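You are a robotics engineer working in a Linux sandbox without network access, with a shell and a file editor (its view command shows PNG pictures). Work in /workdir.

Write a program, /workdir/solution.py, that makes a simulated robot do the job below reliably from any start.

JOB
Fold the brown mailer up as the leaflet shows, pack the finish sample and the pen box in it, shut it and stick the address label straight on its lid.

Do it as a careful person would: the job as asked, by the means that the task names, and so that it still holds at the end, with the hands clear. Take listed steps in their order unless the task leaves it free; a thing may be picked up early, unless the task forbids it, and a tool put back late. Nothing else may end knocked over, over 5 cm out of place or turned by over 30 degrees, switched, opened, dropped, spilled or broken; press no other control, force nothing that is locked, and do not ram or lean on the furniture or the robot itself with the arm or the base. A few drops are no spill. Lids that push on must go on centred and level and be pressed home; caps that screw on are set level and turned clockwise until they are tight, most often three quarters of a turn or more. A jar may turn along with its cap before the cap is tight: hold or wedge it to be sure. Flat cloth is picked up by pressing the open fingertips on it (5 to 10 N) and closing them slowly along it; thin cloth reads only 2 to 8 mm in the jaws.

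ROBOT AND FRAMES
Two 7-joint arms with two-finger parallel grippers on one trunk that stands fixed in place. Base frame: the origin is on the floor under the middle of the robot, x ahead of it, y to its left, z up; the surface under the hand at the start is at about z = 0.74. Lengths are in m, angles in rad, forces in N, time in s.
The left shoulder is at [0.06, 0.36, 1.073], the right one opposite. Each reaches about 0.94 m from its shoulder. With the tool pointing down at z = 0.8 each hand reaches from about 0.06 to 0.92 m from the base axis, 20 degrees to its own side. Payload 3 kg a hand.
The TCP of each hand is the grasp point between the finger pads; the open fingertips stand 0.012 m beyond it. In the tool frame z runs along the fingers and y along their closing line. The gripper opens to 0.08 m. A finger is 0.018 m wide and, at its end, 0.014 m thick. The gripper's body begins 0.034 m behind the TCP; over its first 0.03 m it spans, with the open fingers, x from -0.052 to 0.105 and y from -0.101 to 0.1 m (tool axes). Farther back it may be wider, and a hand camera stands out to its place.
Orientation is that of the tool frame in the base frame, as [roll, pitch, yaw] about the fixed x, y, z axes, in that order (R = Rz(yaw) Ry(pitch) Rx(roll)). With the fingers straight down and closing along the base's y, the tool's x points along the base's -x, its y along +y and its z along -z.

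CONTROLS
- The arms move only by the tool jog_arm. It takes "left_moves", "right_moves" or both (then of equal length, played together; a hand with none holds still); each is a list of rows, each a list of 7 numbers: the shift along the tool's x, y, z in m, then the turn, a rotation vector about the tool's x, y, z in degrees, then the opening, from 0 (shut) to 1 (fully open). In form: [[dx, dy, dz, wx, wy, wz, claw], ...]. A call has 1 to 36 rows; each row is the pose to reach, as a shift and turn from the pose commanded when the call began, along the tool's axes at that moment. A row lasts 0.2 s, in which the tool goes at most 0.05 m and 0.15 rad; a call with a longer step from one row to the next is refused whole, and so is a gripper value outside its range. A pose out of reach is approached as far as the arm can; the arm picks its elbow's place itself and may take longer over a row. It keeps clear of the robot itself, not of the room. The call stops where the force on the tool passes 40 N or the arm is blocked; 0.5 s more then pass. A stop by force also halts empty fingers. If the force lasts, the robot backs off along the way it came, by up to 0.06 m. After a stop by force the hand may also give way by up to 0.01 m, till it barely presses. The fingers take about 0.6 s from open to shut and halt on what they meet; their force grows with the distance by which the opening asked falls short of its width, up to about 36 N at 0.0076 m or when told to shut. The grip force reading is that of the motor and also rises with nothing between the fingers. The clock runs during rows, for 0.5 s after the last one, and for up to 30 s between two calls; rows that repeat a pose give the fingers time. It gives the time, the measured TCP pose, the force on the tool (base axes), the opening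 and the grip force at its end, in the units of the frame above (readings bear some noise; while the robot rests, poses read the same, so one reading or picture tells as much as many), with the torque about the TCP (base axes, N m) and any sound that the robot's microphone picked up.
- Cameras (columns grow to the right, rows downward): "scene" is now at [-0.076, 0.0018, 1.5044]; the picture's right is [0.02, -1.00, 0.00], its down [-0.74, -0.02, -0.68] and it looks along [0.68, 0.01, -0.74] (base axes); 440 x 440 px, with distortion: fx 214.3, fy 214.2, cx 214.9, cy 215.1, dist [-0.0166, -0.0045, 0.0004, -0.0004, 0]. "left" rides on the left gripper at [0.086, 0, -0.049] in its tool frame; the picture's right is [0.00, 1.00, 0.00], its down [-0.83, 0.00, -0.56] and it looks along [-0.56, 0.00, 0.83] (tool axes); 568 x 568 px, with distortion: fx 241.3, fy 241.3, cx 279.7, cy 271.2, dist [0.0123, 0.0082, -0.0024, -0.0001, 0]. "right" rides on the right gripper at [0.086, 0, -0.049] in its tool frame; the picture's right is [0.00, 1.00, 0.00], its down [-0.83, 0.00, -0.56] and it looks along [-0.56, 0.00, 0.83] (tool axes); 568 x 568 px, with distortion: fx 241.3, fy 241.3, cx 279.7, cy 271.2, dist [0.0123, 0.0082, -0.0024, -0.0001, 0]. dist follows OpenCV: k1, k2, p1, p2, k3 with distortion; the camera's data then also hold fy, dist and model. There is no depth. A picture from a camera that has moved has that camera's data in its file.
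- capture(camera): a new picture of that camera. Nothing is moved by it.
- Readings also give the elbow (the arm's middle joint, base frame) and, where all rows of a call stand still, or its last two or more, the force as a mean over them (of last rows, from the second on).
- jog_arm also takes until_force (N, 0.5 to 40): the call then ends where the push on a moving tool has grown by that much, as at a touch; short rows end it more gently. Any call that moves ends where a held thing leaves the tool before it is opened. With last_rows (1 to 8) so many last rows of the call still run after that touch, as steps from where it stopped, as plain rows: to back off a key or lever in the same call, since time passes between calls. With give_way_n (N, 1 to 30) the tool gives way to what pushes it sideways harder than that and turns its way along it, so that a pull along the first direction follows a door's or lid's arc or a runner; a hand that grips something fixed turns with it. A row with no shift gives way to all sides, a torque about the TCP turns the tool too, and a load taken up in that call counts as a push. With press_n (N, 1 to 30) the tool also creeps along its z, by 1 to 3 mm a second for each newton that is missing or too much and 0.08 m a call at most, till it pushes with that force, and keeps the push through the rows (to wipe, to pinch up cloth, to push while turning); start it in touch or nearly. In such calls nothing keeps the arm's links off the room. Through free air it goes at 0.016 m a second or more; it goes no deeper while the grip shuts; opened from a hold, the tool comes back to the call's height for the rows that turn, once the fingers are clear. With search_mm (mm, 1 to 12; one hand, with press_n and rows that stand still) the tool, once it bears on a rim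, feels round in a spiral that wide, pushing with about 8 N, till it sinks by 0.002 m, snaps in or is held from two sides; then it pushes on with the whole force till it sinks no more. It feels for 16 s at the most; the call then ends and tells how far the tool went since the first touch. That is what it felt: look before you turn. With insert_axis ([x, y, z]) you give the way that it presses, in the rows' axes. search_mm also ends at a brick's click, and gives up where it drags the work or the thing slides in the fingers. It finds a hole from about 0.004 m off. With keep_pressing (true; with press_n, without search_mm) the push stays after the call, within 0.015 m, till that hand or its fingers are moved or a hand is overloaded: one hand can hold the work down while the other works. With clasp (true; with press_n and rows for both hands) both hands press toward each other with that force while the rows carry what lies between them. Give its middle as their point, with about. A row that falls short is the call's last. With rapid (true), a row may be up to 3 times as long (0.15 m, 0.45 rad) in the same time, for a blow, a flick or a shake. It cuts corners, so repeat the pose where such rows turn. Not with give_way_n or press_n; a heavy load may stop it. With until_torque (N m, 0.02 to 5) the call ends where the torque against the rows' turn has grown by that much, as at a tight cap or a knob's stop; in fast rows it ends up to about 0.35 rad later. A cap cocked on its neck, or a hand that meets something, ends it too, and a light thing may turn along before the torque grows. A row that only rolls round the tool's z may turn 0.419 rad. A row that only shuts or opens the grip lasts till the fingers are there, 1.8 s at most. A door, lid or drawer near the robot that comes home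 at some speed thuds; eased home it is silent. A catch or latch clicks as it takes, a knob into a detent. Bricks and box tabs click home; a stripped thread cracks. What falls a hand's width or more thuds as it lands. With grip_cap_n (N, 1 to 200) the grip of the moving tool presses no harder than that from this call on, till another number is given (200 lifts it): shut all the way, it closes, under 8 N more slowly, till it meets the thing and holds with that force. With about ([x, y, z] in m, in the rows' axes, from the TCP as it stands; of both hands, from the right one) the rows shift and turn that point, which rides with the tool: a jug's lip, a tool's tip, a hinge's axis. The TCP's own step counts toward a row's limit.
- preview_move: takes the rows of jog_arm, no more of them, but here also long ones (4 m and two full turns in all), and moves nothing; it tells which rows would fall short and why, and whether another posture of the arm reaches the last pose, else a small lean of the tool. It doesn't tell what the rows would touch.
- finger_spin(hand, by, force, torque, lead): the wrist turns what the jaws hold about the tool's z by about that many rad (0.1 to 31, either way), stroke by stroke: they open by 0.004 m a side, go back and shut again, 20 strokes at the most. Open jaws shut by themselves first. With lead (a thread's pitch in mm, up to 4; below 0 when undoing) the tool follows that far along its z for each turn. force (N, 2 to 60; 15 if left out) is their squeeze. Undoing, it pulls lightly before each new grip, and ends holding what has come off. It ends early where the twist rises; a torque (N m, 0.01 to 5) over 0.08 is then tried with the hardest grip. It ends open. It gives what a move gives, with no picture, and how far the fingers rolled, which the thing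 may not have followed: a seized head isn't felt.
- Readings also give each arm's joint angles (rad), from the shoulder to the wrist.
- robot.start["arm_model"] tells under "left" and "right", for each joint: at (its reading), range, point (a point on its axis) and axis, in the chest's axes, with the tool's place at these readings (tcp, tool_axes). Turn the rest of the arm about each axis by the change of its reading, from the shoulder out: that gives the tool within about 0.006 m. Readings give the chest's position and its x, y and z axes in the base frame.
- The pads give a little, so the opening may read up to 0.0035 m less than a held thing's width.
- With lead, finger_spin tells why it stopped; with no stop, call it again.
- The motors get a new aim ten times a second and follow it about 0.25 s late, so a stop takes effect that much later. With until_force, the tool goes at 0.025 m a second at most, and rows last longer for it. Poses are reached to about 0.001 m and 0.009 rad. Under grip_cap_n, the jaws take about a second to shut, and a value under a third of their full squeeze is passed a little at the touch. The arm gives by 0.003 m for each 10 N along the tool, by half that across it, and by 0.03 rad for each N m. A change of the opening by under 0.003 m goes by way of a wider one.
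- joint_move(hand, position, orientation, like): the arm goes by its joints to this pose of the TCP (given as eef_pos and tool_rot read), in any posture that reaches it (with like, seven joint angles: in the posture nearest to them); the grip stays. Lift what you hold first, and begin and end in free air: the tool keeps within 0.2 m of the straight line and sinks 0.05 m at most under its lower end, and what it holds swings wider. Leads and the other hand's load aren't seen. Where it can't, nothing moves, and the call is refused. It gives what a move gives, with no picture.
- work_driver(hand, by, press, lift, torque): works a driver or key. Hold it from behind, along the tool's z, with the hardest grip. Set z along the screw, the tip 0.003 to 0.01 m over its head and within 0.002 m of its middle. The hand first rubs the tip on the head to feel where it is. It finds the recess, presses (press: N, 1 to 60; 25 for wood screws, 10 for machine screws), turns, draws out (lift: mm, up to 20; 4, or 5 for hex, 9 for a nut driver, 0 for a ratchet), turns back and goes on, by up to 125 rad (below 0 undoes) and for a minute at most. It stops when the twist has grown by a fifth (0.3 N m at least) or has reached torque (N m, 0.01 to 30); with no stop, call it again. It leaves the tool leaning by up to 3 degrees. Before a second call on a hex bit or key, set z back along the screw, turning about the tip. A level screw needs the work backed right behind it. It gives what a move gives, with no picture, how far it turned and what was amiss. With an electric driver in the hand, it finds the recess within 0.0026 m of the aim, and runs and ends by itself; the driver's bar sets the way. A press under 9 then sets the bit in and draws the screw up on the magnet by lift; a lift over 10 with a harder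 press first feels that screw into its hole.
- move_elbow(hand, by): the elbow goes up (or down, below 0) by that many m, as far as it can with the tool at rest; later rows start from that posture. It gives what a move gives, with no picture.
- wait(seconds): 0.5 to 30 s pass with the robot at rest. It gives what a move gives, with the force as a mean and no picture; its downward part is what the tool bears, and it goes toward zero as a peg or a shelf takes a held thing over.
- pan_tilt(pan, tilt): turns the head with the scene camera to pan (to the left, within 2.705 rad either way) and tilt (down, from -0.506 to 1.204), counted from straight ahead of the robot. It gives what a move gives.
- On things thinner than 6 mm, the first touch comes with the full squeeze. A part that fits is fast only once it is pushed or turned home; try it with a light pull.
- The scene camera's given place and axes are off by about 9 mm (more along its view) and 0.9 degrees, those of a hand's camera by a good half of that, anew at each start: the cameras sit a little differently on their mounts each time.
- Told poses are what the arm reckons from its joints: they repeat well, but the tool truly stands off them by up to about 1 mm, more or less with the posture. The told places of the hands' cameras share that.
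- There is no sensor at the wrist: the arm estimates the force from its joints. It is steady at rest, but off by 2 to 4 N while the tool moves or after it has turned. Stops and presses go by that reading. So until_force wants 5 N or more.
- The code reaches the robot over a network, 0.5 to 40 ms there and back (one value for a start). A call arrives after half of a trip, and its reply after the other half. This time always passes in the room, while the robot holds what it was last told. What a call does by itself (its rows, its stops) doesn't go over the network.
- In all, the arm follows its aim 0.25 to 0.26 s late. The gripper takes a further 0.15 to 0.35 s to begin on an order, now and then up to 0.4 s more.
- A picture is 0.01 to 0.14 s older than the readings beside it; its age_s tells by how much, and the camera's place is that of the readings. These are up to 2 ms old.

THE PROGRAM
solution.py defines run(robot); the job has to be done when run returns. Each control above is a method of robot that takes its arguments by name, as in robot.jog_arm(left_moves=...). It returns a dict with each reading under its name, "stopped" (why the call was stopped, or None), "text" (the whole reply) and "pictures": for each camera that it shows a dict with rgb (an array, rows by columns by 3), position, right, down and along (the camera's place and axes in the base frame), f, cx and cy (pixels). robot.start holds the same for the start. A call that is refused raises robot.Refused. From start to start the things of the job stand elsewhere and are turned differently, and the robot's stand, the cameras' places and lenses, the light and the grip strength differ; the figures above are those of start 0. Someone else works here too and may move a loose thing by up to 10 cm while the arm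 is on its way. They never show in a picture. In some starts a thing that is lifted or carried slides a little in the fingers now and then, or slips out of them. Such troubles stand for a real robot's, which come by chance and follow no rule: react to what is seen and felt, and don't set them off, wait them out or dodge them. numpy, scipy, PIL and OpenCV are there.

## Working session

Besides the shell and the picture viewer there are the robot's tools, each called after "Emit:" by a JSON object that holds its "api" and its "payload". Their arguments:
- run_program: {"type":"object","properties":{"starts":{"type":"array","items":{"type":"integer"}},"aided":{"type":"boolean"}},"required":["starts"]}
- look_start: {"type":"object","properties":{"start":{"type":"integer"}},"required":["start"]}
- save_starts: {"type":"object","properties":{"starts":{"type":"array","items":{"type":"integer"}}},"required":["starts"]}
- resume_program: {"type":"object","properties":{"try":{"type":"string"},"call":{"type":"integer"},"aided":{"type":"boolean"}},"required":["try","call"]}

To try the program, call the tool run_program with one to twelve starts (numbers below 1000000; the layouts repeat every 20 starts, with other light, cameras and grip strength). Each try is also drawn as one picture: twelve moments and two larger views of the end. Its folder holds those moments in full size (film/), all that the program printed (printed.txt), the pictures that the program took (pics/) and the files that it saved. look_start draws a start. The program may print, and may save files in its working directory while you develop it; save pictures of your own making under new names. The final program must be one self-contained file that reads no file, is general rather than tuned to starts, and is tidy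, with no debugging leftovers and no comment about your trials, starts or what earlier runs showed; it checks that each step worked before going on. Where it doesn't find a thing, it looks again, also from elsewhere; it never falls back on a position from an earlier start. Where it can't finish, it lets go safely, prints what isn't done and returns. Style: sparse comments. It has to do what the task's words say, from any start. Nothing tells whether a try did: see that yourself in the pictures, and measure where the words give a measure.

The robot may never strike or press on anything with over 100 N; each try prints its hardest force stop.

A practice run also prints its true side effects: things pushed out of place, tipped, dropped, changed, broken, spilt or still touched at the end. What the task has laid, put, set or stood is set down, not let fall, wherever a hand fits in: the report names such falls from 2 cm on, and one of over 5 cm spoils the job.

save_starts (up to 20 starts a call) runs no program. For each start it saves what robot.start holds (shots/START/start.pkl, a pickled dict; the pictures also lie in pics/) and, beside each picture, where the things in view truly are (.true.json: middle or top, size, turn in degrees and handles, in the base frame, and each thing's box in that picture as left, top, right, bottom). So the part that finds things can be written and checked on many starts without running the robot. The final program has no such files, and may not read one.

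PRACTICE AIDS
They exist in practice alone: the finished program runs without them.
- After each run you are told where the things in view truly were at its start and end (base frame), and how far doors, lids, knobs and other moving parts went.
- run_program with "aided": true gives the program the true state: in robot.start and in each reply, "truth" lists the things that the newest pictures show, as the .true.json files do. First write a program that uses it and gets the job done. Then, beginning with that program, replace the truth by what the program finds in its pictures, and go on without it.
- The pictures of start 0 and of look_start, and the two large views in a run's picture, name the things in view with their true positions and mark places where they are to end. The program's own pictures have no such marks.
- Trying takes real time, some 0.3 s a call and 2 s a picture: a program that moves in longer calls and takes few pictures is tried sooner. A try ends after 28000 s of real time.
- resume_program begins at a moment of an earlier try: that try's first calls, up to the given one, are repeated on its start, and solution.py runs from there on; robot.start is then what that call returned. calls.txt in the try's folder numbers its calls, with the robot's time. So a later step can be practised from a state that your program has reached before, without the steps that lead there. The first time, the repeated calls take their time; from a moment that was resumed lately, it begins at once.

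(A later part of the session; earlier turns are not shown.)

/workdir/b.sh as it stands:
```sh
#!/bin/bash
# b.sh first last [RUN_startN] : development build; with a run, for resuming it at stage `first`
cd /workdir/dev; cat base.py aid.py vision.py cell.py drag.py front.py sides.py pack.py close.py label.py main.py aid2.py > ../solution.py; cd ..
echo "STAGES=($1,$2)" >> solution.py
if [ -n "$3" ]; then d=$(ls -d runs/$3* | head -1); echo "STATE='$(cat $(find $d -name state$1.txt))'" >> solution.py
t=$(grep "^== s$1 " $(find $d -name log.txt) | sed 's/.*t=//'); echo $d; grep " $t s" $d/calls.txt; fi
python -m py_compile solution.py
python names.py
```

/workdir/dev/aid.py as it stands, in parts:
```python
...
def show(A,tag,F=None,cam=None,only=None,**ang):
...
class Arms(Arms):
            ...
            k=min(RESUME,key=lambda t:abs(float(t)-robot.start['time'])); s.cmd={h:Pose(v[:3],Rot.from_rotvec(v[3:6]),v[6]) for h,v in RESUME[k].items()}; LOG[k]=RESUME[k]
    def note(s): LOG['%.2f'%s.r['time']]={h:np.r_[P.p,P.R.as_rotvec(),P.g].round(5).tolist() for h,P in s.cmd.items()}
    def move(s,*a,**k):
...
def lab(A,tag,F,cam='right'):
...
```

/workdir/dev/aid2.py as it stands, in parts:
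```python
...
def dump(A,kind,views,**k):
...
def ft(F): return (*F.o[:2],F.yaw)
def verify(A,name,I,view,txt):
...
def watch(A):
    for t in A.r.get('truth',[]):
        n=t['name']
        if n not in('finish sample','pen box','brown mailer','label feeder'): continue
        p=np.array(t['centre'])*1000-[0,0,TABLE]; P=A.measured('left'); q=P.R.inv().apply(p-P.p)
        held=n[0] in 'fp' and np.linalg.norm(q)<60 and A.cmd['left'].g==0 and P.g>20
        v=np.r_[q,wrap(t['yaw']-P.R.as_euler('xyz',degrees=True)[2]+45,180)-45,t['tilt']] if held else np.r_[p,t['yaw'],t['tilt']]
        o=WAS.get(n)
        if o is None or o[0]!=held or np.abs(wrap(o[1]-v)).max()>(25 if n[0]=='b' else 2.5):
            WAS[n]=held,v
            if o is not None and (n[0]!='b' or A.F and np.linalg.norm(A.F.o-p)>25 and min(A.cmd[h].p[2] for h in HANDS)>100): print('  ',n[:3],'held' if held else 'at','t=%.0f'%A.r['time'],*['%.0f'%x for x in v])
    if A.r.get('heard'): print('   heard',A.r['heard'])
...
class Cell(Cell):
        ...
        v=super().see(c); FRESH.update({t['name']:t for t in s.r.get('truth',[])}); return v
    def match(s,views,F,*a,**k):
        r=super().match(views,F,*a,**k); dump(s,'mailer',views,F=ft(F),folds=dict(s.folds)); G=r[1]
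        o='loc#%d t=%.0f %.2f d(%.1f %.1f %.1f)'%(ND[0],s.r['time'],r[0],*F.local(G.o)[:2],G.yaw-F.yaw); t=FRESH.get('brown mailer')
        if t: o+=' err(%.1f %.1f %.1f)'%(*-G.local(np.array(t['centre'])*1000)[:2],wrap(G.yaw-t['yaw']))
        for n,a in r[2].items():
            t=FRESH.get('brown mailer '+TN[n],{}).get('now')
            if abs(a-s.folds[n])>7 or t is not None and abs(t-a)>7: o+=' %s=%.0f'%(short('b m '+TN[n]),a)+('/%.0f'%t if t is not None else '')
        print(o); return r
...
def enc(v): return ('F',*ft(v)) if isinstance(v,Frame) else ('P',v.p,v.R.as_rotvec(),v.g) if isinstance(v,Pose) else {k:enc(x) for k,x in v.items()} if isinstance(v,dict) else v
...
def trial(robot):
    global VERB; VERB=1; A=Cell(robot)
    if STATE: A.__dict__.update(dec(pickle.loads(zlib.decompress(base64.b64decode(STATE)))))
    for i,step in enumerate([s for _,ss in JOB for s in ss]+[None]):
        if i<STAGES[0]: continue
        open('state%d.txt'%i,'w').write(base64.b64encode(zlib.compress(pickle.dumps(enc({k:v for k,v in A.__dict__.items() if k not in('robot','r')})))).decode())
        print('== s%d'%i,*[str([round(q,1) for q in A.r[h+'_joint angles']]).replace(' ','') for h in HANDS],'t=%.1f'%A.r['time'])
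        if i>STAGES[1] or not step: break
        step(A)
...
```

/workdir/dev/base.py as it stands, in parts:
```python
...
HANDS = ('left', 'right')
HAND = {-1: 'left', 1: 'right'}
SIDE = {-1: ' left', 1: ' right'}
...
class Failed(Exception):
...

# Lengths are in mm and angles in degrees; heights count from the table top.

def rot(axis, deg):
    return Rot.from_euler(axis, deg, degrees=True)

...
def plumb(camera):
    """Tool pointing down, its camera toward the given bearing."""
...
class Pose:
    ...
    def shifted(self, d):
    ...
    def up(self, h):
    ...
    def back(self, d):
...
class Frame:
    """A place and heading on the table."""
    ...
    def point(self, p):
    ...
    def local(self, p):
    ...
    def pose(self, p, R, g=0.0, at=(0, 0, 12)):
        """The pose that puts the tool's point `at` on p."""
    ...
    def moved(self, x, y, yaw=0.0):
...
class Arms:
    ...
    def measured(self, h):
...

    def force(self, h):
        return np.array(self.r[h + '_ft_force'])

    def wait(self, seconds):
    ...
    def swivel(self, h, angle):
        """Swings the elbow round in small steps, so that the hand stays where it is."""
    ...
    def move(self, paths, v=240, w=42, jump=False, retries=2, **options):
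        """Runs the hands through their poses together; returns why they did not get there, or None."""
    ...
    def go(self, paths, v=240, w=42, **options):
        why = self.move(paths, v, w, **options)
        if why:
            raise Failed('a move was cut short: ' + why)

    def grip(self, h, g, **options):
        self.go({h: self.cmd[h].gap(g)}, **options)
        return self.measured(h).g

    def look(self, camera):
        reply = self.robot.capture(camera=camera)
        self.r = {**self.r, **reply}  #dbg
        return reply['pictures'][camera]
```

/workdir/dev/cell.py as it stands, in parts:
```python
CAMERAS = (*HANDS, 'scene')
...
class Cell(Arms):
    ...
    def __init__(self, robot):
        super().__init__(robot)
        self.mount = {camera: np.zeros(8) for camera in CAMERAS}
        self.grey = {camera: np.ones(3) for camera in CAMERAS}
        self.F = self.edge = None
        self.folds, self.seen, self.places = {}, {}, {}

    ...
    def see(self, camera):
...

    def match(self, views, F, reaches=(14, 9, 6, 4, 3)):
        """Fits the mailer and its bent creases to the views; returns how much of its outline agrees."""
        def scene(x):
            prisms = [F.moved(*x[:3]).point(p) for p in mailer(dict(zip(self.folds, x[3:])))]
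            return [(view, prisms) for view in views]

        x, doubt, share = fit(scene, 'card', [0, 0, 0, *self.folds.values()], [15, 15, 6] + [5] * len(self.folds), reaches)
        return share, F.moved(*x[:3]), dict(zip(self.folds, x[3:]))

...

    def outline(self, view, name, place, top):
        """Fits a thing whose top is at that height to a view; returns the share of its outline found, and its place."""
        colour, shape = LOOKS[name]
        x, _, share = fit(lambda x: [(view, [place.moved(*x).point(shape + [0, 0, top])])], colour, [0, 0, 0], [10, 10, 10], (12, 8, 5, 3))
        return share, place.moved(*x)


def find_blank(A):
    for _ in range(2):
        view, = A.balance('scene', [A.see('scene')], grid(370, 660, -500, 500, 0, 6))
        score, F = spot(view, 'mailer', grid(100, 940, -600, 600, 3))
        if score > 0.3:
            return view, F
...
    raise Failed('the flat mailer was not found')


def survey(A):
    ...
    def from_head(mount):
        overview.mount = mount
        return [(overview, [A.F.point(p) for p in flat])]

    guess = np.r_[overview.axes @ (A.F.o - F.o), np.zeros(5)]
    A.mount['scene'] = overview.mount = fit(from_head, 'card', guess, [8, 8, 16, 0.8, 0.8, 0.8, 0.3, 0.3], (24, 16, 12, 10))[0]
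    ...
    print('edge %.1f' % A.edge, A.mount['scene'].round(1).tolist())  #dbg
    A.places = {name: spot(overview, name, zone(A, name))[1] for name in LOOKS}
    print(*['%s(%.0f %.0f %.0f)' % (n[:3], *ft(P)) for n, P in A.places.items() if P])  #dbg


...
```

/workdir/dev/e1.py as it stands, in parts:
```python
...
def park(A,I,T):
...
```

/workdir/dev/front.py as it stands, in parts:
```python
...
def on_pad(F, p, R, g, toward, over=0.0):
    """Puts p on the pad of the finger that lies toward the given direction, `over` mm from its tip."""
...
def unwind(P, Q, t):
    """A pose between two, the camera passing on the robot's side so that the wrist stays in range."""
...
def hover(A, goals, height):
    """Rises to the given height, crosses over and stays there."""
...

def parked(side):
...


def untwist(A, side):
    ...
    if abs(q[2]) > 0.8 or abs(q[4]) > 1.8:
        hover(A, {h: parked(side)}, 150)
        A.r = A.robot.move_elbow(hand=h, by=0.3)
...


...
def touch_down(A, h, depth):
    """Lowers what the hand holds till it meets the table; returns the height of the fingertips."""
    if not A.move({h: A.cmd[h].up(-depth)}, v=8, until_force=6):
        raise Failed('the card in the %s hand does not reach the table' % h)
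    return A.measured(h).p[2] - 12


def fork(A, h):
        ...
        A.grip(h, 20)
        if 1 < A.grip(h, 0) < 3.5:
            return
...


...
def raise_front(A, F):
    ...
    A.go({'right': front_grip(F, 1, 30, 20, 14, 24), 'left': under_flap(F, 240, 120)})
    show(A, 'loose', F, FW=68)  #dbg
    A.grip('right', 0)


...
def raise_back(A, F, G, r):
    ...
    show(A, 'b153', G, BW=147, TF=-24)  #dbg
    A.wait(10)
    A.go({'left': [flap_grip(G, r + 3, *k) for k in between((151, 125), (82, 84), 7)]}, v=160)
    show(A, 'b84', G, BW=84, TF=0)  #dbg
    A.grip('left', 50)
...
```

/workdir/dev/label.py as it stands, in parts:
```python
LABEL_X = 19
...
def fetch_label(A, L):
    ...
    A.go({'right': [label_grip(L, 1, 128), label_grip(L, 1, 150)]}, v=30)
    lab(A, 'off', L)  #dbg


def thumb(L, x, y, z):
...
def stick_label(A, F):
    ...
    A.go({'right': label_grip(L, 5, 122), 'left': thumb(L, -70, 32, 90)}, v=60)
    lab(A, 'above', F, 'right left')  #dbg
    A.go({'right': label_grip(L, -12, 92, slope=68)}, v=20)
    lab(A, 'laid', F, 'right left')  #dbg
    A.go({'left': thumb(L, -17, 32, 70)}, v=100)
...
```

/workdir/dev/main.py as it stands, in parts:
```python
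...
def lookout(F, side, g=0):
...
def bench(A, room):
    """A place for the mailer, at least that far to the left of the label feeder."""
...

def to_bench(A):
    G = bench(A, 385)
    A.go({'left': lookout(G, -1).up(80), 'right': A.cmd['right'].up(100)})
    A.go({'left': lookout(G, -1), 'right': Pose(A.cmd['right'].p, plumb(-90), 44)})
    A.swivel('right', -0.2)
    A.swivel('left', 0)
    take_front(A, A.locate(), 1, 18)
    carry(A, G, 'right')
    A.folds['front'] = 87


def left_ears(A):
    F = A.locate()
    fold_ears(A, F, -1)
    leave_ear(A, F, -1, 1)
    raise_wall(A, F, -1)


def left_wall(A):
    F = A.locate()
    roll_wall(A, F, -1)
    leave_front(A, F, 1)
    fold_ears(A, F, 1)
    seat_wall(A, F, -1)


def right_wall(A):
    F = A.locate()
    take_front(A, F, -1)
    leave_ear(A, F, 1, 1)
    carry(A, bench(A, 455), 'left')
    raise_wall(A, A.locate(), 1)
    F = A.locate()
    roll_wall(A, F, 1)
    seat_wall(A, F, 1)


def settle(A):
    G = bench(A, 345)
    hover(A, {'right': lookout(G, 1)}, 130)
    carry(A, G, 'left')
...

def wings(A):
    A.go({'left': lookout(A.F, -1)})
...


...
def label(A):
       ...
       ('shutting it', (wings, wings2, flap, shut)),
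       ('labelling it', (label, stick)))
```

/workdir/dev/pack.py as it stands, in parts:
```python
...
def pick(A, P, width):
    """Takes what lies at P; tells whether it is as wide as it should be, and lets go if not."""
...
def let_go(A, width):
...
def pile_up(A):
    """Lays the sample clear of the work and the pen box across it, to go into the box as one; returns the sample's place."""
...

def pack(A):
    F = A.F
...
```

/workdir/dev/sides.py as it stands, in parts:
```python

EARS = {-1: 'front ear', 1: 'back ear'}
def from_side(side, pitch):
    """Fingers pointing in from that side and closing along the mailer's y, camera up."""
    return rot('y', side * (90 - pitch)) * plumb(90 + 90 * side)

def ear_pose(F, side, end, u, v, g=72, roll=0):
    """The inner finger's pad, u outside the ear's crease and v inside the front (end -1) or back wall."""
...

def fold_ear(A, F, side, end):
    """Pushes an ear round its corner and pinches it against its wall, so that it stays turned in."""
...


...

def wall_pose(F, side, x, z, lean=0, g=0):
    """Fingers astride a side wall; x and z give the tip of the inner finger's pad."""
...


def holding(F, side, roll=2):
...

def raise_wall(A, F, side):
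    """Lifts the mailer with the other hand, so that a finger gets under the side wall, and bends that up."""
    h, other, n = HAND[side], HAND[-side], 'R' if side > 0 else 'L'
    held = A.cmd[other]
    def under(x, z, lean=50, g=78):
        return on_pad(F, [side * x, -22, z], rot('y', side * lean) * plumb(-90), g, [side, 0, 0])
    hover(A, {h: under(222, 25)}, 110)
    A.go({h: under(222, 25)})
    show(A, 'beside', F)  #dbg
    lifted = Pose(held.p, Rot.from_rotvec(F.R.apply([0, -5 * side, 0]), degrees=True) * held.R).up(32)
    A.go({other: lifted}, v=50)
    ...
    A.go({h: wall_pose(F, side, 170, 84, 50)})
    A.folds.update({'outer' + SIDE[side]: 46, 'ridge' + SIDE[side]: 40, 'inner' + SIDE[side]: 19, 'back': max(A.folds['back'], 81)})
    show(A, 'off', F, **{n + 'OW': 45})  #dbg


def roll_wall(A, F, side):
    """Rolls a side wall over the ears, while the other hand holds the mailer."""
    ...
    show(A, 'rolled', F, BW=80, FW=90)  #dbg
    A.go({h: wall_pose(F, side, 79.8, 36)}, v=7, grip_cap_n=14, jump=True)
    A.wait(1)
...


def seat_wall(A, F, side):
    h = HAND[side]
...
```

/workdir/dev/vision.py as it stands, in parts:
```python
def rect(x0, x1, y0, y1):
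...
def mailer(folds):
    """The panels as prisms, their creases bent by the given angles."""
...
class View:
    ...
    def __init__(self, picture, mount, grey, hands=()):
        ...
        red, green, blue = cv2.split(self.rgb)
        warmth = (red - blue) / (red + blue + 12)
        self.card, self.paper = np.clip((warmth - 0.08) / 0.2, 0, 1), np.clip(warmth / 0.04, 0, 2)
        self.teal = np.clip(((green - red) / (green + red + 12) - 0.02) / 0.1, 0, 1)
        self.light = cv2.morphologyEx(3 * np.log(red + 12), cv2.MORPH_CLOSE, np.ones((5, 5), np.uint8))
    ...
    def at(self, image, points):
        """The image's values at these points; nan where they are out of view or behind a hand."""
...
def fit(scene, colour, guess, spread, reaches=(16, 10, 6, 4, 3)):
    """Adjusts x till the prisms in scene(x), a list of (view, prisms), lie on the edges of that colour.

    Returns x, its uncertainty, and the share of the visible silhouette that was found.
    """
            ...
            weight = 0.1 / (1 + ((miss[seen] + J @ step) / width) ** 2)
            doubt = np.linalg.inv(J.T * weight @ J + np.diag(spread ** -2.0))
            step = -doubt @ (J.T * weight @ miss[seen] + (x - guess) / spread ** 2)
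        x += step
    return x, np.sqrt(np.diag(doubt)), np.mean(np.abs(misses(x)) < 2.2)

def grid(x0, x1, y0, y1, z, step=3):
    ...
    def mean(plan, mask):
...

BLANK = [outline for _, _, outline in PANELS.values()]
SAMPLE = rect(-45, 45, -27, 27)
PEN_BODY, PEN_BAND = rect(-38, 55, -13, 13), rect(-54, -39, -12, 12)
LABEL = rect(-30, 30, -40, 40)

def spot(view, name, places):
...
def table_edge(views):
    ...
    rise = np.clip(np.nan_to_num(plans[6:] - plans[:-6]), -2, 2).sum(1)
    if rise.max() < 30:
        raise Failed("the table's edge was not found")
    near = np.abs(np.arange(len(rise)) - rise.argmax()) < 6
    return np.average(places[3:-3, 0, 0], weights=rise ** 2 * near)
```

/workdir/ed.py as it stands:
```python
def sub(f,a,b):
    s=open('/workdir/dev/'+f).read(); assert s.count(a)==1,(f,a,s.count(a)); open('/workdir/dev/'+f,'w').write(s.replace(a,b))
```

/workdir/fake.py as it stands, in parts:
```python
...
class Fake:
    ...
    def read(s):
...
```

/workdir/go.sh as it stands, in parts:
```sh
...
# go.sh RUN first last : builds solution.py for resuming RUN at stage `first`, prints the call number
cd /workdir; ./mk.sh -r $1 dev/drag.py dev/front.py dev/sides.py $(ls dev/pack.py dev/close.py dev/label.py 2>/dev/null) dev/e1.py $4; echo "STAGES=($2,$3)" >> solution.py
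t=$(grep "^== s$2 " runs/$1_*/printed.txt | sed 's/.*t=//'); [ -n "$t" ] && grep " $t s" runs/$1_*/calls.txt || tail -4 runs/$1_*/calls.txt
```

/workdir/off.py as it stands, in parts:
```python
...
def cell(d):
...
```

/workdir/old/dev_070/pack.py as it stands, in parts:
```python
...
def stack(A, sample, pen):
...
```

```bash
cd /workdir && cp -r dev old/dev_078 && grep -n "paper" dev/*.py | cut -c1-100; python - <<'E'
from ed import sub
# base
sub('base.py','''    pass


# Lengths''','''    pass


def need(condition, trouble):
    if not condition:
        raise Failed(trouble)


# Lengths''')
sub('base.py','''    def force(self, h):
        return np.array(self.r[h + '_ft_force'])
''','''    def layers(self, h):
        """How many thicknesses of card lie between the fingers."""
        return np.digitize(self.measured(h).g, (1, 3.25, 6.5, 13))
''')
sub('aid.py','''    def note(s):''','''    def force(s,h): return np.array(s.r[h+'_ft_force'])
    def note(s):''')
sub('base.py','''        why = self.move(paths, v, w, **options)
        if why:
            raise Failed('a move was cut short: ' + why)
''','''        why = self.move(paths, v, w, **options)
        need(not why, 'a move was cut short: %s' % why)
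''')
sub('base.py','''        return self.measured(h).g

''','''        return self.measured(h).g

    def pinch(self, h):
        """Shuts the fingers and tells whether they hold one panel."""
        self.grip(h, 0)
        return self.layers(h) == 1

''')
# vision
sub('vision.py','''        warmth = (red - blue) / (red + blue + 12)
        self.card, self.paper = np.clip((warmth - 0.08) / 0.2, 0, 1), np.clip(warmth / 0.04, 0, 2)
''','''        self.card = np.clip(((red - blue) / (red + blue + 12) - 0.08) / 0.2, 0, 1)
        self.plain = 1 - self.card
''')
sub('vision.py','''BLANK = [''','''def sweep(views, prisms, F):
    """The place around F at which the most of these panels fall on card in the views."""
    points = np.concatenate([0.85 * p[1] + 0.15 * p[1].mean(0) for p in prisms])
    shifts, best = grid(-136, 137, -136, 137, 0, 8).reshape(-1, 1, 3), (0, F)
    for yaw in range(-42, 43, 6):
        cloud = shifts + F.moved(0, 0, yaw).point(points)
        score = sum(np.nan_to_num(view.at(view.card, cloud), nan=0.8).sum(1) for view in views)
        if score.max() > best[0]:
            best = score.max(), Frame(*(F.o + shifts[score.argmax(), 0])[:2], F.yaw + yaw)
    return best[1]


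BLANK = [''')
sub('vision.py','LABEL = rect(-30, 30, -40, 40)','LABEL = rect(-31, 31, -41, 41)')
sub('vision.py','''    if rise.max() < 30:
        raise Failed("the table's edge was not found")
''','''    need(rise.max() > 30, "the table's edge was not found")
''')
s=open('dev/cell.py').read(); a=s.index('    def match('); b=s.index('    def outline(')
s=s[:a]+'''    def match(self, views, F, folds, reaches=(14, 9, 6, 4, 3)):
        """Fits the mailer and its bent creases to the views; returns how much of its outline agrees, too."""
        def scene(x):
            prisms = [F.moved(*x[:3]).point(p) for p in mailer(dict(zip(folds, x[3:])))]
            return [(view, prisms) for view in views]

        x, share = fit(scene, 'card', [0, 0, 0, *folds.values()], [15, 15, 6] + [5] * len(folds), reaches)
        return share, F.moved(*x[:3]), dict(zip(folds, x[3:]))

    def locate(self, cameras=HANDS):
        views = [self.see(camera) for camera in cameras]
        best = self.match(views, self.F, self.folds)
        if best[0] < 0.75:
            F = sweep(views + [self.see('scene')], mailer(self.folds), self.F)
            best = max(best, self.match(views, F, self.folds, (24, 14, 9, 6, 4, 3)), key=lambda found: found[0])
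        need(best[0] > 0.5, 'the mailer is not where or as it should be')
        self.views, (_, self.F, self.seen) = views, best
        return self.F

    def bent(self, folds):
        """Looks whether these creases now stand at the given angles rather than as they did."""
        before, self.folds = self.folds, {**self.folds, **folds}
        F = self.locate()
        self.folds = max(self.folds, before, key=lambda angles: self.match(self.views, F, angles, (9, 5, 3))[0])
        return self.folds is not before

'''+s[b:]
s=s.replace('x, _, share = fit','x, share = fit').replace("        self.F = self.edge = None\n","        self.F = self.edge = self.views = None\n")
open('dev/cell.py','w').write(s)
sub('vision.py','Returns x, its uncertainty, and the share','Returns x and the share')
sub('vision.py','''            doubt = np.linalg.inv(J.T * weight @ J + np.diag(spread ** -2.0))
            step = -doubt @ (J.T * weight @ miss[seen] + (x - guess) / spread ** 2)''','''            step = -np.linalg.solve(J.T * weight @ J + np.diag(spread ** -2.0), J.T * weight @ miss[seen] + (x - guess) / spread ** 2)''')
sub('vision.py','return x, np.sqrt(np.diag(doubt)), np.mean','return x, np.mean')
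sub('cell.py','''    A.places = {name: spot(overview, name''','''    park(A, *HAND)
    overview = A.see('scene')
    A.places = {name: spot(overview, name''')
sub('cell.py',"        hover(A, {HAND[side]: parked(side) for side in HAND}, 260)\n","        park(A, *HAND)\n")
sub('front.py','''def parked(side):
    return Pose([590, -side * 360, 290], plumb(180), 80)
''','''def park(A, *sides):
    hover(A, {HAND[side]: Pose([590, -side * 360, 290], plumb(180), 80) for side in sides}, 230)
''')
sub('front.py',"hover(A, {h: parked(side)}, 150)","park(A, side)")
sub('aid2.py',"def match(s,views,F,*a,**k):\n        r=super().match(views,F,*a,**k); dump(s,'mailer',views,F=ft(F),folds=dict(s.folds))","def match(s,views,F,folds,*a,**k):\n        r=super().match(views,F,folds,*a,**k); dump(s,'mailer',views,F=ft(F),folds=dict(folds))")
sub('aid2.py',"abs(a-s.folds[n])>7","abs(a-folds[n])>7")
sub('aid2.py',"np.linalg.norm(q)<60 and A.cmd['left'].g==0 and P.g>20","np.linalg.norm(q)<60 and A.cmd['left'].g==0 and P.g>(40 if n[0]=='f' else 20)")
# front
sub('front.py','''    if not A.move({h: A.cmd[h].up(-depth)}, v=8, until_force=6):
        raise Failed('the card in the %s hand does not reach the table' % h)
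''','''    need(A.move({h: A.cmd[h].up(-depth)}, v=8, until_force=6), 'the card in the %s hand does not reach the table' % h)
''')
sub('front.py',"if 1 < A.grip(h, 0) < 3.5:","if A.pinch(h):")
sub('front.py',"    show(A, 'loose', F, FW=68)  #dbg\n    A.grip('right', 0)","    show(A, 'loose', F, FW=68)  #dbg\n    need(A.pinch('right'), 'the front wall has slipped away')")
sub('front.py',"    A.grip('right', 0)\n    show(A, 'flap'","    need(A.pinch('right'), 'the front wall has slipped away')\n    show(A, 'flap'")
sub('front.py',"    A.wait(10)\n","    A.wait(10)\n    need(A.layers('left'), 'the tuck flap has slipped away')\n")
E
```

```text
dev/vision.py:64:        self.card, self.paper = np.clip((warmth - 0.08) / 0.2, 0, 1), np.clip(warmt
```

```bash
cd /workdir && python - <<'E'
from ed import sub
sub('aid2.py',"not in('robot','r')","not in('robot','r','views')")
s=open('dev/sides.py').read()
def between(s,a,b,new): i=s.index(a); j=s.index(b) if b else len(s); return s[:i]+new+s[j:]
s=s.replace("'back ear'}\ndef","'back ear'}\n\n\ndef")
s=between(s,'def fold_ear(','def wall_pose','''def fold_ear(A, side, end):
    """Pushes an ear round its corner and pinches it against its wall, so that it stays turned in."""
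    def at(*k):
        return ear_pose(A.F, side, end, *k)

    h = HAND[side]
    e = ('R' if side > 0 else 'L') + ('FE' if end < 0 else 'BE')  #dbg
    for _ in range(3):
        A.go({h: [at(70, -38), at(43, -38)]})
        show(A, 'behind', A.F)  #dbg
        A.go({h: [at(43, -16), at(39, -2), at(28, 9), at(12, 14), at(-13, 16)]}, v=45)
        show(A, 'in', A.F, **{e: 125})  #dbg
        A.go({h: at(-13, 1, 0, 3)}, v=30)
        A.wait(0.5)
        show(A, 'pinch', A.F, **{e: 175})  #dbg
        if A.layers(h) == 2:
            A.folds[EARS[end] + SIDE[side]] = 93
            return
        leave_ear(A, side, end)
    raise Failed('the%s %s could not be folded' % (SIDE[side], EARS[end]))


def leave_ear(A, side, end):
    A.grip(HAND[side], 40)
    A.go({HAND[side]: [ear_pose(A.F, side, end, u, 14) for u in (14, 70)] + [ear_pose(A.F, side, -1, 70, 50)]}, v=90)
    show(A, 'free', A.F, **{('R' if side > 0 else 'L') + ('FE' if end < 0 else 'BE'): 96})  #dbg


def face_ears(A, side):
    hover(A, {HAND[side]: ear_pose(A.F, side, -1, 75, 50)}, 110)
    A.swivel(HAND[side], 0)


''')
s=s.replace('''def raise_wall(A, F, side):
    """Lifts the mailer with the other hand, so that a finger gets under the side wall, and bends that up."""
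    h, other, n = HAND[side], HAND[-side], 'R' if side > 0 else 'L'
    held = A.cmd[other]
    def under(x, z, lean=50, g=78):
        return on_pad(F, [side * x, -22, z], rot('y', side * lean) * plumb(-90), g, [side, 0, 0])
''','''def turned(P, F, turn):
    return Pose(P.p, Rot.from_rotvec(F.R.apply(turn), degrees=True) * P.R)


def raise_wall(A, F, side):
    """Lifts the mailer with the other hand, so that a finger gets under the side wall, and bends that up."""
    def under(x, z, lean=50, g=78):
        return on_pad(F, [side * x, -22, z], rot('y', side * lean) * plumb(-90), g, [side, 0, 0])

    h, other, held = HAND[side], HAND[-side], A.cmd[HAND[-side]]
    n = 'R' if side > 0 else 'L'  #dbg
''')
s=s.replace("Pose(held.p, Rot.from_rotvec(F.R.apply([0, -5 * side, 0]), degrees=True) * held.R).up(32)","turned(held, F, [0, -5 * side, 0]).up(32)")
s=s.replace('''    A.folds.update({'outer' + SIDE[side]: 46, 'ridge' + SIDE[side]: 40, 'inner' + SIDE[side]: 19, 'back': max(A.folds['back'], 81)})
    show(A, 'off', F, **{n + 'OW': 45})  #dbg
''','''    show(A, 'off', F, **{n + 'OW': 45})  #dbg
    return A.bent({'outer' + SIDE[side]: 46, 'ridge' + SIDE[side]: 34, 'inner' + SIDE[side]: 24})
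''')
s=s.replace('''    A.go({h: wall_pose(F, side, 79.8, 36)}, v=7''','''    A.go({HAND[-side]: turned(A.cmd[HAND[-side]], F, [-2.5, 0, 0]).shifted(F.R.apply([0, 2, 0]))})
    A.go({h: wall_pose(F, side, 79.8, 36)}, v=7''')
s=between(s,'def seat_wall',None,'''def seat_wall(A, side):
    """Presses the rolled wall down with the palm; where its tab clicks into the base, lets go of it and says so."""
    h = HAND[side]
    A.move({h: wall_pose(A.F, side, 79.8, 2)}, v=10, until_force=32)
    show(A, 'z%.1f' % (A.measured(h).p[2] - 12), A.F, BW=80, FW=90)  #dbg
    if A.measured(h).p[2] - 12 > 16.7 and 'click' not in str(A.r.get('heard')):
        return False
    A.go({h: A.measured(h).gap(0)})
    A.grip(h, 36, grip_cap_n=200)
    A.go({h: A.cmd[h].up(60)}, v=120)
    A.folds.update({name + SIDE[side]: 90 for name in ('outer', 'ridge', 'inner', 'front ear', 'back ear')}, back=87, front=86)
    n = 'R' if side > 0 else 'L'  #dbg
    show(A, 'seated', A.F, **{n + 'OW': 90, n + 'WT': 90, n + 'IW': 90})  #dbg
    return True


def leave_front(A, side):
    h = HAND[side]
    A.grip(h, 36)
    A.go({h: [A.cmd[h].back(45), A.cmd[h].back(60).shifted(A.F.R.apply([side * 70, -20, 0]))]})


def take_front(A, side):
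    h = HAND[side]
    for _ in range(3):
        hover(A, {h: holding(A.F, side).gap(44).back(80)}, 115)
        A.swivel(h, -0.2 * side)
        P = holding(A.locate(), side, 89 - A.folds['front']).gap(44)
        A.go({h: P.back(45)})
        if not A.move({h: P}, v=100) and A.pinch(h):
            A.go({h: holding(A.F, side)})
            A.folds['front'] = 87
            show(A, 'taken', A.F, FW=88)  #dbg
            return
        leave_front(A, side)
    raise Failed('the front wall could not be gripped')


def carry(A, G, side):
    """Brings the mailer to G by its front wall, and keeps hold of it."""
    h = HAND[side]
    for _ in range(3):
        if A.layers(h) != 1:
            take_front(A, side)
        F, P, A.F = A.F, A.cmd[h], G
        Q = Pose(G.point(F.local(P.p)), G.R * F.R.inv() * P.R)
        A.move({h: [P.up(2), Q.up(2), Q]}, v=120)
        show(A, 'carried', G)  #dbg
        if A.layers(h) == 1:
            return
        leave_front(A, side)
    raise Failed('the mailer keeps slipping from the fingers')


def close_side(A, G, side):
    """Bends a side wall up and rolls it in, with the mailer at G."""
    for _ in range(3):
        carry(A, G, -side)
        if raise_wall(A, A.locate(), side) and A.layers(HAND[-side]) == 1:
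            roll_wall(A, A.F, side)
            need(A.layers(HAND[side]) == 3, 'the%s wall did not roll in' % SIDE[side])
            return
    raise Failed('the%s wall could not be raised' % SIDE[side])
''')
open('dev/sides.py','w').write(s)
s=open('dev/main.py').read()
s=between(s,'def to_bench','def wings(','''def to_bench(A):
    G = bench(A, 385)
    A.go({'left': lookout(G, -1).up(80), 'right': A.cmd['right'].up(100)})
    A.go({'left': lookout(G, -1), 'right': Pose(A.cmd['right'].p, plumb(-90), 44)})
    A.swivel('right', -0.2)
    A.swivel('left', 0)
    carry(A, G, 1)


def left_ears(A):
    A.locate()
    face_ears(A, -1)
    for end in (-1, 1):
        fold_ear(A, -1, end)
        leave_ear(A, -1, end)


def left_wall(A):
    """The wall latches only while front and back stand upright; pinching a right ear to either of them sees to that."""
    close_side(A, bench(A, 385), -1)
    leave_front(A, 1)
    face_ears(A, 1)
    for end in (1, -1, 1, -1):
        fold_ear(A, 1, end)
        if seat_wall(A, -1):
            break
        leave_ear(A, 1, end)
    else:
        raise Failed('the left wall did not click home')
    take_front(A, -1)
    leave_ear(A, 1, end)


def right_wall(A):
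    G = bench(A, 455)
    if 'front ear right' not in A.folds:
        fold_ear(A, 1, -1)
        leave_ear(A, 1, -1)
    close_side(A, G, 1)
    need(seat_wall(A, 1) or seat_wall(A, 1), 'the right wall did not click home')


def settle(A):
    G = bench(A, 345)
    hover(A, {'right': lookout(G, 1)}, 130)
    carry(A, G, -1)
    leave_front(A, -1)
    A.go({'left': lookout(G, -1)})
    A.locate()


''')
open('dev/main.py','w').write(s)
s=open('dev/pack.py').read()
s=between(s,'def pack(',None,'''def shows(A, view, name, place, top):
    """Tells whether the view shows the thing lying at that place."""
    share, found = A.outline(view, name, place, top)
    verify(A, name, found, view, 'shows %.2f d%s' % (share, place.local(found.o).round(1)))  #dbg
    return share > 0.5 and np.linalg.norm(found.o - place.o) < 10


def pack(A):
    """Lowers the sample into the box by its near end, the pen box riding on it."""
    pick(A, pile_up(A).pose([15, 0, 7], plumb(0), 80), 53)
    P = A.F.pose([0, -11, 19], plumb(-90))
    A.go({'left': A.cmd['left'].up(20)}, v=60)
    A.go({'left': [unwind(A.cmd['left'], P.up(8).shifted(A.F.R.apply([-230, -15, 0])), t) for t in (0.5, 1)]}, v=150)
    A.go({'left': A.cmd['left'].up(56)}, v=100)
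    dump(A, 'load', [A.see(c) for c in CAMERAS], P=enc(A.cmd['left']))  #dbg
    F = A.locate(CAMERAS)
    P = F.pose([0, -11, 19], plumb(-90))
    A.go({'left': P.up(62).shifted(F.R.apply([0, -15, 0]))}, v=150)
    show(A, 'above', F)  #dbg
    dump(A, 'load', [A.see(c) for c in CAMERAS], P=enc(A.cmd['left']))  #dbg
    A.go({'left': [P.up(h).shifted(F.R.apply([0, -4, 0])) for h in (60, 25)] + [P.up(10)]}, v=60)
    A.go({'left': P}, v=20)
    let_go(A, 51)
    show(A, 'packed', F)  #dbg
    dump(A, 'packed', [A.see(c) for c in CAMERAS], F=ft(F))  #dbg
''')
open('dev/pack.py','w').write(s)
s=open('dev/label.py').read()
s=s.replace('''    lab(A, 'off', L)  #dbg
''','''    lab(A, 'off', L)  #dbg
    dump(A, 'peeled', [A.see(c) for c in ('right', 'scene')], P=enc(A.cmd['right']))  #dbg
''').replace('''    lab(A, 'above', F, 'right left')  #dbg
''','''    lab(A, 'above', F, 'right left')  #dbg
    dump(A, 'hanging', [A.see(c) for c in HANDS], P=enc(A.cmd['right']))  #dbg
''')
s+='''

def press_label(A):
    """Presses the label on all over, from the end that is stuck to the other."""
    L = A.F.moved(LABEL_X, 0)
    hover(A, {'right': lookout(A.F, 1).shifted(A.F.R.apply([60, 0, 0]))}, 0)
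    for y in (31, 15, 0, -15, -31):
        for gap in (0, 28):
            P = L.pose([0, y, 70], plumb(-90), gap)
            hover(A, {'left': P}, 0) if A.cmd['left'].p[2] > 100 else A.go({'left': [A.cmd['left'].up(8), P]})
            A.go({'left': P})
            need(A.move({'left': P.up(-20)}, v=12, until_force=7), 'the lid gives way under the label')
            show(A, 'dab z%.1f' % (A.measured('left').p[2] - 12), A.F)  #dbg
    A.go({'left': A.cmd['left'].up(12)}, v=30)
    A.go({'left': L.pose([0, 20, 150], plumb(-90), 80)})
    lab(A, 'done', A.F, 'left')  #dbg
    dump(A, 'stuck', [A.see(c) for c in CAMERAS], F=ft(A.F))  #dbg
'''
open('dev/label.py','w').write(s)
sub('main.py',"(label, stick)))","(label, stick, press_label)))")
open('mock.py','w').write('''
import inspect as _i
A.bent=lambda f:A.folds.update(f) or True
A.pinch=lambda h:A.grip(h,0) and True
def _lay(h):
    n=_i.stack()[1].function
    return 2 if n=='fold_ear' else 4 if A.cmd[h].g>0 or A.cmd[h].p[2]>100 else 1
A.layers=_lay; G['dump']=lambda *a,**k:None
''')
E
./b.sh 0 99;  python fake.py 245 600 -400 -100 -s 3 17; python fake.py 295 379 -281 -82 -s 3 17;  python fake.py 295 475 -264 -70 -s 3 17
```

```text
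s3 under n=61 r.fin+/table=-1@52
s7 behind n=34 r.body/leaflet=10@33
s7 in n=12 r.body/leaflet=17@0
s10 above n=65 left SING
total 417
s3 under n=61 r.fin+/table=-1@52
s7 free n=14 r.l6/feeder=10@11
s8 free n=9 r.l6/feeder=12@8
s8 carried n=5 r.l6/feeder=12@0
s17 dab z50.0 n=42 r.body/feeder=9@7
total 415
s3 under n=61 r.fin+/table=-1@52
s7 free n=14 r.l6/feeder=9@7 r.l7/feeder=10@6
total 415
```

```bash
cd /workdir && python - <<'E'
from ed import sub
sub('pack.py',"[-230, -15, 0]","[-230, 50, 0]")
sub('pack.py',"A.cmd['left'].up(56)}","P.up(62).shifted(A.F.R.apply([-190, -15, 0]))}")
sub('label.py',"    hover(A, {'right': lookout(A.F, 1).shifted(A.F.R.apply([60, 0, 0]))}, 0)\n","    park(A, 1)\n    hover(A, {'left': L.pose([0, 31, 70], plumb(-90))}, 110)\n")
sub('label.py','''            hover(A, {'left': P}, 0) if A.cmd['left'].p[2] > 100 else A.go({'left': [A.cmd['left'].up(8), P]})
            A.go({'left': P})
''','''            A.go({'left': [A.cmd['left'].up(10), P]}, v=50)
''')
E
./b.sh 0 99;  python fake.py 245 600 -400 -100 -s 3 17; python fake.py 295 379 -281 -82 -s 3 17
```

```text
s3 under n=61 r.fin+/table=-1@52
s7 behind n=34 r.body/leaflet=10@33
s7 in n=12 r.body/leaflet=17@0
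total 412
s3 under n=61 r.fin+/table=-1@52
s7 free n=14 r.l6/feeder=10@11
s8 free n=9 r.l6/feeder=12@8
s8 carried n=5 r.l6/feeder=12@0
total 410
```

Emit:
{"api": "run_program", "payload": {"starts": [21,28,14], "aided": true}}

```text
start 21: the program ran to its end; ended at 551 s after 365 calls; force stops 0; side effects: none; picture: runs/079_start21/film.png
truly, at the start (base frame, m): brown mailer middle [0.505, -0.067, 0.741], turned -94.0 degrees; finish sample middle [0.55, 0.23, 0.748], turned -93.0 degrees; brown mailer inside top [0.509, -0.067, 0.743], turned -94.0 degrees; pen box middle [0.737, 0.15, 0.748], turned 17.0 degrees; address label middle [0.598, -0.364, 0.815], turned -58.0 degrees; label feeder middle [0.635, -0.341, 0.777], turned -58.0 degrees; brown mailer left inner wall middle [0.518, 0.11, 0.741], turned to -0.0 degrees (shut 90.0, open 0.0); brown mailer right back ear middle [0.578, -0.175, 0.741], turned to 0.0 degrees (shut 90.0, open 0.0); brown mailer right inner wall middle [0.493, -0.244, 0.741], turned to -0.0 degrees (shut 90.0, open 0.0); brown mailer right lid wing middle [0.659, -0.172, 0.741], turned to 0.0 degrees (shut 90.0, open 0.0); brown mailer right wall top middle [0.495, -0.213, 0.741], turned to -0.0 degrees (shut 90.0, open 0.0); brown mailer left wall top middle [0.516, 0.078, 0.741], turned to -0.0 degrees (shut 90.0, open 0.0); brown mailer right outer wall middle [0.497, -0.18, 0.741], turned to -0.0 degrees (shut 90.0, open 0.0); brown mailer left back ear middle [0.592, 0.03, 0.741], turned to 0.0 degrees (shut 90.0, open 0.0); brown mailer left outer wall middle [0.513, 0.046, 0.741], turned to -0.0 degrees (shut 90.0, open 0.0); brown mailer left lid wing middle [0.672, 0.015, 0.741],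 turned to 0.0 degrees (shut 90.0, open 0.0)
truly, at the end (base frame, m): brown mailer middle [0.486, 0.103, 0.741], turned -87.0 degrees; address label middle [0.492, 0.085, 0.8], turned -88.0 degrees; brown mailer lid middle [0.489, 0.104, 0.798], turned to 94.4 degrees (shut 90.0, open 0.0); brown mailer right wall top middle [0.489, 0.023, 0.801], turned to 90.2 degrees (shut 90.0, open 0.0); brown mailer back wall middle [0.538, 0.106, 0.771], turned to 88.2 degrees (shut 90.0, open 0.0); brown mailer right lid wing middle [0.493, 0.034, 0.777], turned to 95.1 degrees (shut 90.0, open 0.0); brown mailer left wall top middle [0.482, 0.184, 0.801], turned to 79.1 degrees (shut 90.0, open 0.0); brown mailer right inner wall middle [0.489, 0.027, 0.772], turned to 89.1 degrees (shut 90.0, open 0.0); brown mailer right outer wall middle [0.489, 0.02, 0.771], turned to 89.5 degrees (shut 90.0, open 0.0); brown mailer tuck flap middle [0.438, 0.101, 0.77], turned to 84.6 degrees (shut 90.0, open 0.0); brown mailer left lid wing middle [0.487, 0.171, 0.777], turned to 103.2 degrees (shut 90.0, open 0.0); brown mailer front wall middle [0.431, 0.101, 0.77], turned to 83.5 degrees (shut 90.0, open 0.0); brown mailer right front ear middle [0.457, 0.022, 0.772], turned to 89.6 degrees (shut 90.0, open 0.0); brown mailer left inner wall middle [0.482, 0.18, 0.773], turned to 100.0 degrees (shut 90.0, open 0.0); brown mailer left outer wall middle [0.482, 0.187, 0.771], turned to 89.6 degrees (shut 90.0, open 0.0); brown mailer left front ear middle [0.45, 0.182, 0.772], turned to 89.4 degrees (shut 90.0, open 0.0)
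truly, parts that move: brown mailer left inner wall turns from 90 (shut) to 0 (open) degrees: -0 at the start, -0 to 121.6 on the way, 100 at the end; brown mailer right back ear turns from 90 (shut) to 0 (open) degrees: 0 at the start, -8 to 172 on the way, 89.6 at the end; brown mailer right inner wall turns from 90 (shut) to 0 (open) degrees: -0 at the start, -0 to 104.2 on the way, 89.1 at the end; brown mailer right lid wing turns from 90 (shut) to 0 (open) degrees: 0 at the start, -0.5 to 172 on the way, 95.1 at the end; brown mailer right wall top turns from 90 (shut) to 0 (open) degrees: -0 at the start, -0.4 to 98.1 on the way, 90.2 at the end; brown mailer left wall top turns from 90 (shut) to 0 (open) degrees: -0 at the start, -0.3 to 80.3 on the way, 79.1 at the end; brown mailer right outer wall turns from 90 (shut) to 0 (open) degrees: -0 at the start, -1.5 to 90.7 on the way, 89.5 at the end; brown mailer left back ear turns from 90 (shut) to 0 (open) degrees: 0 at the start, -1.1 to 172 on the way, 89.4 at the end

start 28: the program ran to its end; ended at 544 s after 367 calls; force stops 0; side effects: none; picture: runs/079_start28/film.png
truly, at the start (base frame, m): brown mailer middle [0.437, 0.114, 0.741], turned -88.0 degrees; finish sample middle [0.316, 0.323, 0.748], turned -167.0 degrees; brown mailer inside top [0.441, 0.114, 0.743], turned -88.0 degrees; pen box middle [0.512, 0.422, 0.748], turned 5.0 degrees; address label middle [0.455, -0.362, 0.815], turned -57.0 degrees; brown mailer right wall top middle [0.441, -0.032, 0.741], turned to -0.0 degrees (shut 90.0, open 0.0); brown mailer right inner wall middle [0.442, -0.064, 0.741], turned to -0.0 degrees (shut 90.0, open 0.0); brown mailer right outer wall middle [0.44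, 0.001, 0.741], turned to -0.0 degrees (shut 90.0, open 0.0); brown mailer right front ear middle [0.361, 0.009, 0.741], turned to -0.0 degrees (shut 90.0, open 0.0); brown mailer right back ear middle [0.52, 0.014, 0.741], turned to 0.0 degrees (shut 90.0, open 0.0); brown mailer front wall middle [0.356, 0.111, 0.741], turned to 0.0 degrees (shut 90.0, open 0.0); brown mailer back wall middle [0.518, 0.116, 0.741], turned to -0.0 degrees (shut 90.0, open 0.0); brown mailer left inner wall middle [0.431, 0.292, 0.741], turned to -0.0 degrees (shut 90.0, open 0.0); brown mailer right lid wing middle [0.6, 0.025, 0.741], turned to 0.0 degrees (shut 90.0, open 0.0); brown mailer left wall top middle [0.432, 0.26, 0.741], turned to -0.0 degrees (shut 90.0, open 0.0); brown mailer left back ear middle [0.513, 0.219, 0.741], turned to 0.0 degrees (shut 90.0, open 0.0)
truly, at the end (base frame, m): brown mailer middle [0.456, 0.076, 0.741], turned -88.0 degrees; address label middle [0.461, 0.056, 0.8], turned -89.0 degrees; brown mailer lid middle [0.458, 0.076, 0.798], turned to 92.8 degrees (shut 90.0, open 0.0); brown mailer right wall top middle [0.459, -0.004, 0.801], turned to 90.1 degrees (shut 90.0, open 0.0); brown mailer back wall middle [0.507, 0.078, 0.771], turned to 89.8 degrees (shut 90.0, open 0.0); brown mailer right lid wing middle [0.461, 0.005, 0.777], turned to 93.2 degrees (shut 90.0, open 0.0); brown mailer left wall top middle [0.453, 0.156, 0.801], turned to 83.9 degrees (shut 90.0, open 0.0); brown mailer right inner wall middle [0.459, 0.0, 0.772], turned to 89.2 degrees (shut 90.0, open 0.0); brown mailer right outer wall middle [0.459, -0.008, 0.771], turned to 89.5 degrees (shut 90.0, open 0.0); brown mailer tuck flap middle [0.408, 0.074,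 0.77], turned to 86.4 degrees (shut 90.0, open 0.0); brown mailer front wall middle [0.401, 0.074, 0.77], turned to 83.6 degrees (shut 90.0, open 0.0); brown mailer left lid wing middle [0.456, 0.143, 0.777], turned to 103.1 degrees (shut 90.0, open 0.0); brown mailer right front ear middle [0.426, -0.005, 0.772], turned to 89.4 degrees (shut 90.0, open 0.0); brown mailer left inner wall middle [0.453, 0.152, 0.773], turned to 95.4 degrees (shut 90.0, open 0.0); brown mailer left outer wall middle [0.453, 0.159, 0.771], turned to 89.5 degrees (shut 90.0, open 0.0); brown mailer left front ear middle [0.421, 0.155, 0.772], turned to 89.4 degrees (shut 90.0, open 0.0)
truly, parts that move: brown mailer right wall top turns from 90 (shut) to 0 (open) degrees: -0 at the start, -0.3 to 98.2 on the way, 90.1 at the end; brown mailer right inner wall turns from 90 (shut) to 0 (open) degrees: -0 at the start, -0 to 109.2 on the way, 89.2 at the end; brown mailer right outer wall turns from 90 (shut) to 0 (open) degrees: -0 at the start, -2.5 to 90.6 on the way, 89.5 at the end; brown mailer right front ear turns from 90 (shut) to 0 (open) degrees: -0 at the start, -0.1 to 172 on the way, 89.4 at the end; brown mailer right back ear turns from 90 (shut) to 0 (open) degrees: 0 at the start, -8.2 to 172 on the way, 89.5 at the end; brown mailer front wall turns from 90 (shut) to 0 (open) degrees: 0 at the start, 0 to 121.1 on the way, 83.6 at the end; brown mailer back wall turns from 90 (shut) to 0 (open) degrees: -0 at the start, -4.7 to 96.3 on the way, 89.8 at the end; brown mailer left inner wall turns from 90 (shut) to 0 (open) degrees: -0 at the start, -0 to 121.4 on the way, 95.4 at the end

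start 14: the program ran to its end; ended at 106 s after 73 calls; force stops 0; side effects: none; picture: runs/079_start14/film.png
truly, at the start (base frame, m): brown mailer middle [0.419, 0.04, 0.741], turned -69.0 degrees; finish sample middle [0.464, 0.452, 0.748], turned 156.0 degrees; brown mailer inside top [0.423, 0.041, 0.743], turned -69.0 degrees; pen box middle [0.58, 0.296, 0.748], turned 154.0 degrees; address label middle [0.475, -0.264, 0.815], turned -70.0 degrees; label feeder middle [0.515, -0.249, 0.777], turned -70.0 degrees; brown mailer right inner wall middle [0.482, -0.127, 0.741], turned to -0.0 degrees (shut 90.0, open 0.0); brown mailer right wall top middle [0.47, -0.097, 0.741], turned to -0.0 degrees (shut 90.0, open 0.0); brown mailer right outer wall middle [0.459, -0.066, 0.741], turned to -0.0 degrees (shut 90.0, open 0.0); brown mailer right back ear middle [0.53, -0.028, 0.741], turned to 0.0 degrees (shut 90.0, open 0.0); brown mailer left lid wing middle [0.537, 0.184, 0.741], turned to 0.0 degrees (shut 90.0, open 0.0); brown mailer right front ear middle [0.381, -0.084, 0.741], turned to -0.0 degrees (shut 90.0, open 0.0); brown mailer right lid wing middle [0.602, 0.009, 0.741], turned to 0.0 degrees (shut 90.0, open 0.0); brown mailer left back ear middle [0.457, 0.164, 0.741], turned to 0.0 degrees (shut 90.0, open 0.0); brown mailer back wall middle [0.495, 0.068, 0.741], turned to -0.0 degrees (shut 90.0, open 0.0); brown mailer left inner wall middle [0.356, 0.206, 0.741], turned to -0.0 degrees (shut 90.0, open 0.0)
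truly, at the end (base frame, m): brown mailer middle [0.394, 0.081, 0.742], turned -89.0 degrees; finish sample middle [0.59, 0.45, 0.748], turned 180.0 degrees; brown mailer inside top [0.398, 0.081, 0.743], turned -89.0 degrees; pen box middle [0.609, 0.45, 0.765], turned -89.0 degrees; address label middle [0.475, -0.264, 0.815], turned -70.0 degrees; brown mailer front wall middle [0.314, 0.079, 0.742], turned to 0.9 degrees (shut 90.0, open 0.0); brown mailer right front ear middle [0.317, -0.024, 0.742], turned to 0.0 degrees (shut 90.0, open 0.0); brown mailer left lid wing middle [0.553, 0.178, 0.742], turned to 0.2 degrees (shut 90.0, open 0.0); brown mailer left front ear middle [0.312, 0.181, 0.742], turned to -0.0 degrees (shut 90.0, open 0.0); brown mailer right outer wall middle [0.397, -0.032, 0.742], turned to -0.2 degrees (shut 90.0, open 0.0); brown mailer left back ear middle [0.472, 0.185, 0.742], turned to 0.2 degrees (shut 90.0, open 0.0); brown mailer right wall top middle [0.398, -0.065, 0.742], turned to 0.4 degrees (shut 90.0, open 0.0); brown mailer tuck flap middle [0.63, 0.086, 0.742], turned to 1.2 degrees (shut 90.0, open 0.0); brown mailer lid middle [0.555, 0.084, 0.742], turned to 0.2 degrees (shut 90.0, open 0.0); brown mailer left outer wall middle [0.392, 0.194, 0.742], turned to 0.1 degrees (shut 90.0, open 0.0); brown mailer right inner wall middle [0.398, -0.097, 0.742], turned to -0.1 degrees (shut 90.0, open 0.0)
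truly, parts that move: brown mailer right inner wall turns from 90 (shut) to 0 (open) degrees: -0 at the start, -0.1 to -0 on the way, -0.1 at the end; brown mailer right wall top turns from 90 (shut) to 0 (open) degrees: -0 at the start, -0 to 0.5 on the way, 0.4 at the end; brown mailer right outer wall turns from 90 (shut) to 0 (open) degrees: -0 at the start, -0.3 to -0 on the way, -0.2 at the end; brown mailer right back ear turns from 90 (shut) to 0 (open) degrees: 0 at the start, 0 to 0 on the way, 0 at the end; brown mailer left lid wing turns from 90 (shut) to 0 (open) degrees: 0 at the start, 0 to 0.2 on the way, 0.2 at the end; brown mailer right front ear turns from 90 (shut) to 0 (open) degrees: -0 at the start, -0 to -0 on the way, 0 at the end; brown mailer right lid wing turns from 90 (shut) to 0 (open) degrees: 0 at the start, 0 to 0.1 on the way, 0.1 at the end; brown mailer left back ear turns from 90 (shut) to 0 (open) degrees: 0 at the start, 0 to 0.2 on the way, 0.2 at the end
FAILED the right hand has no grip on the card
```

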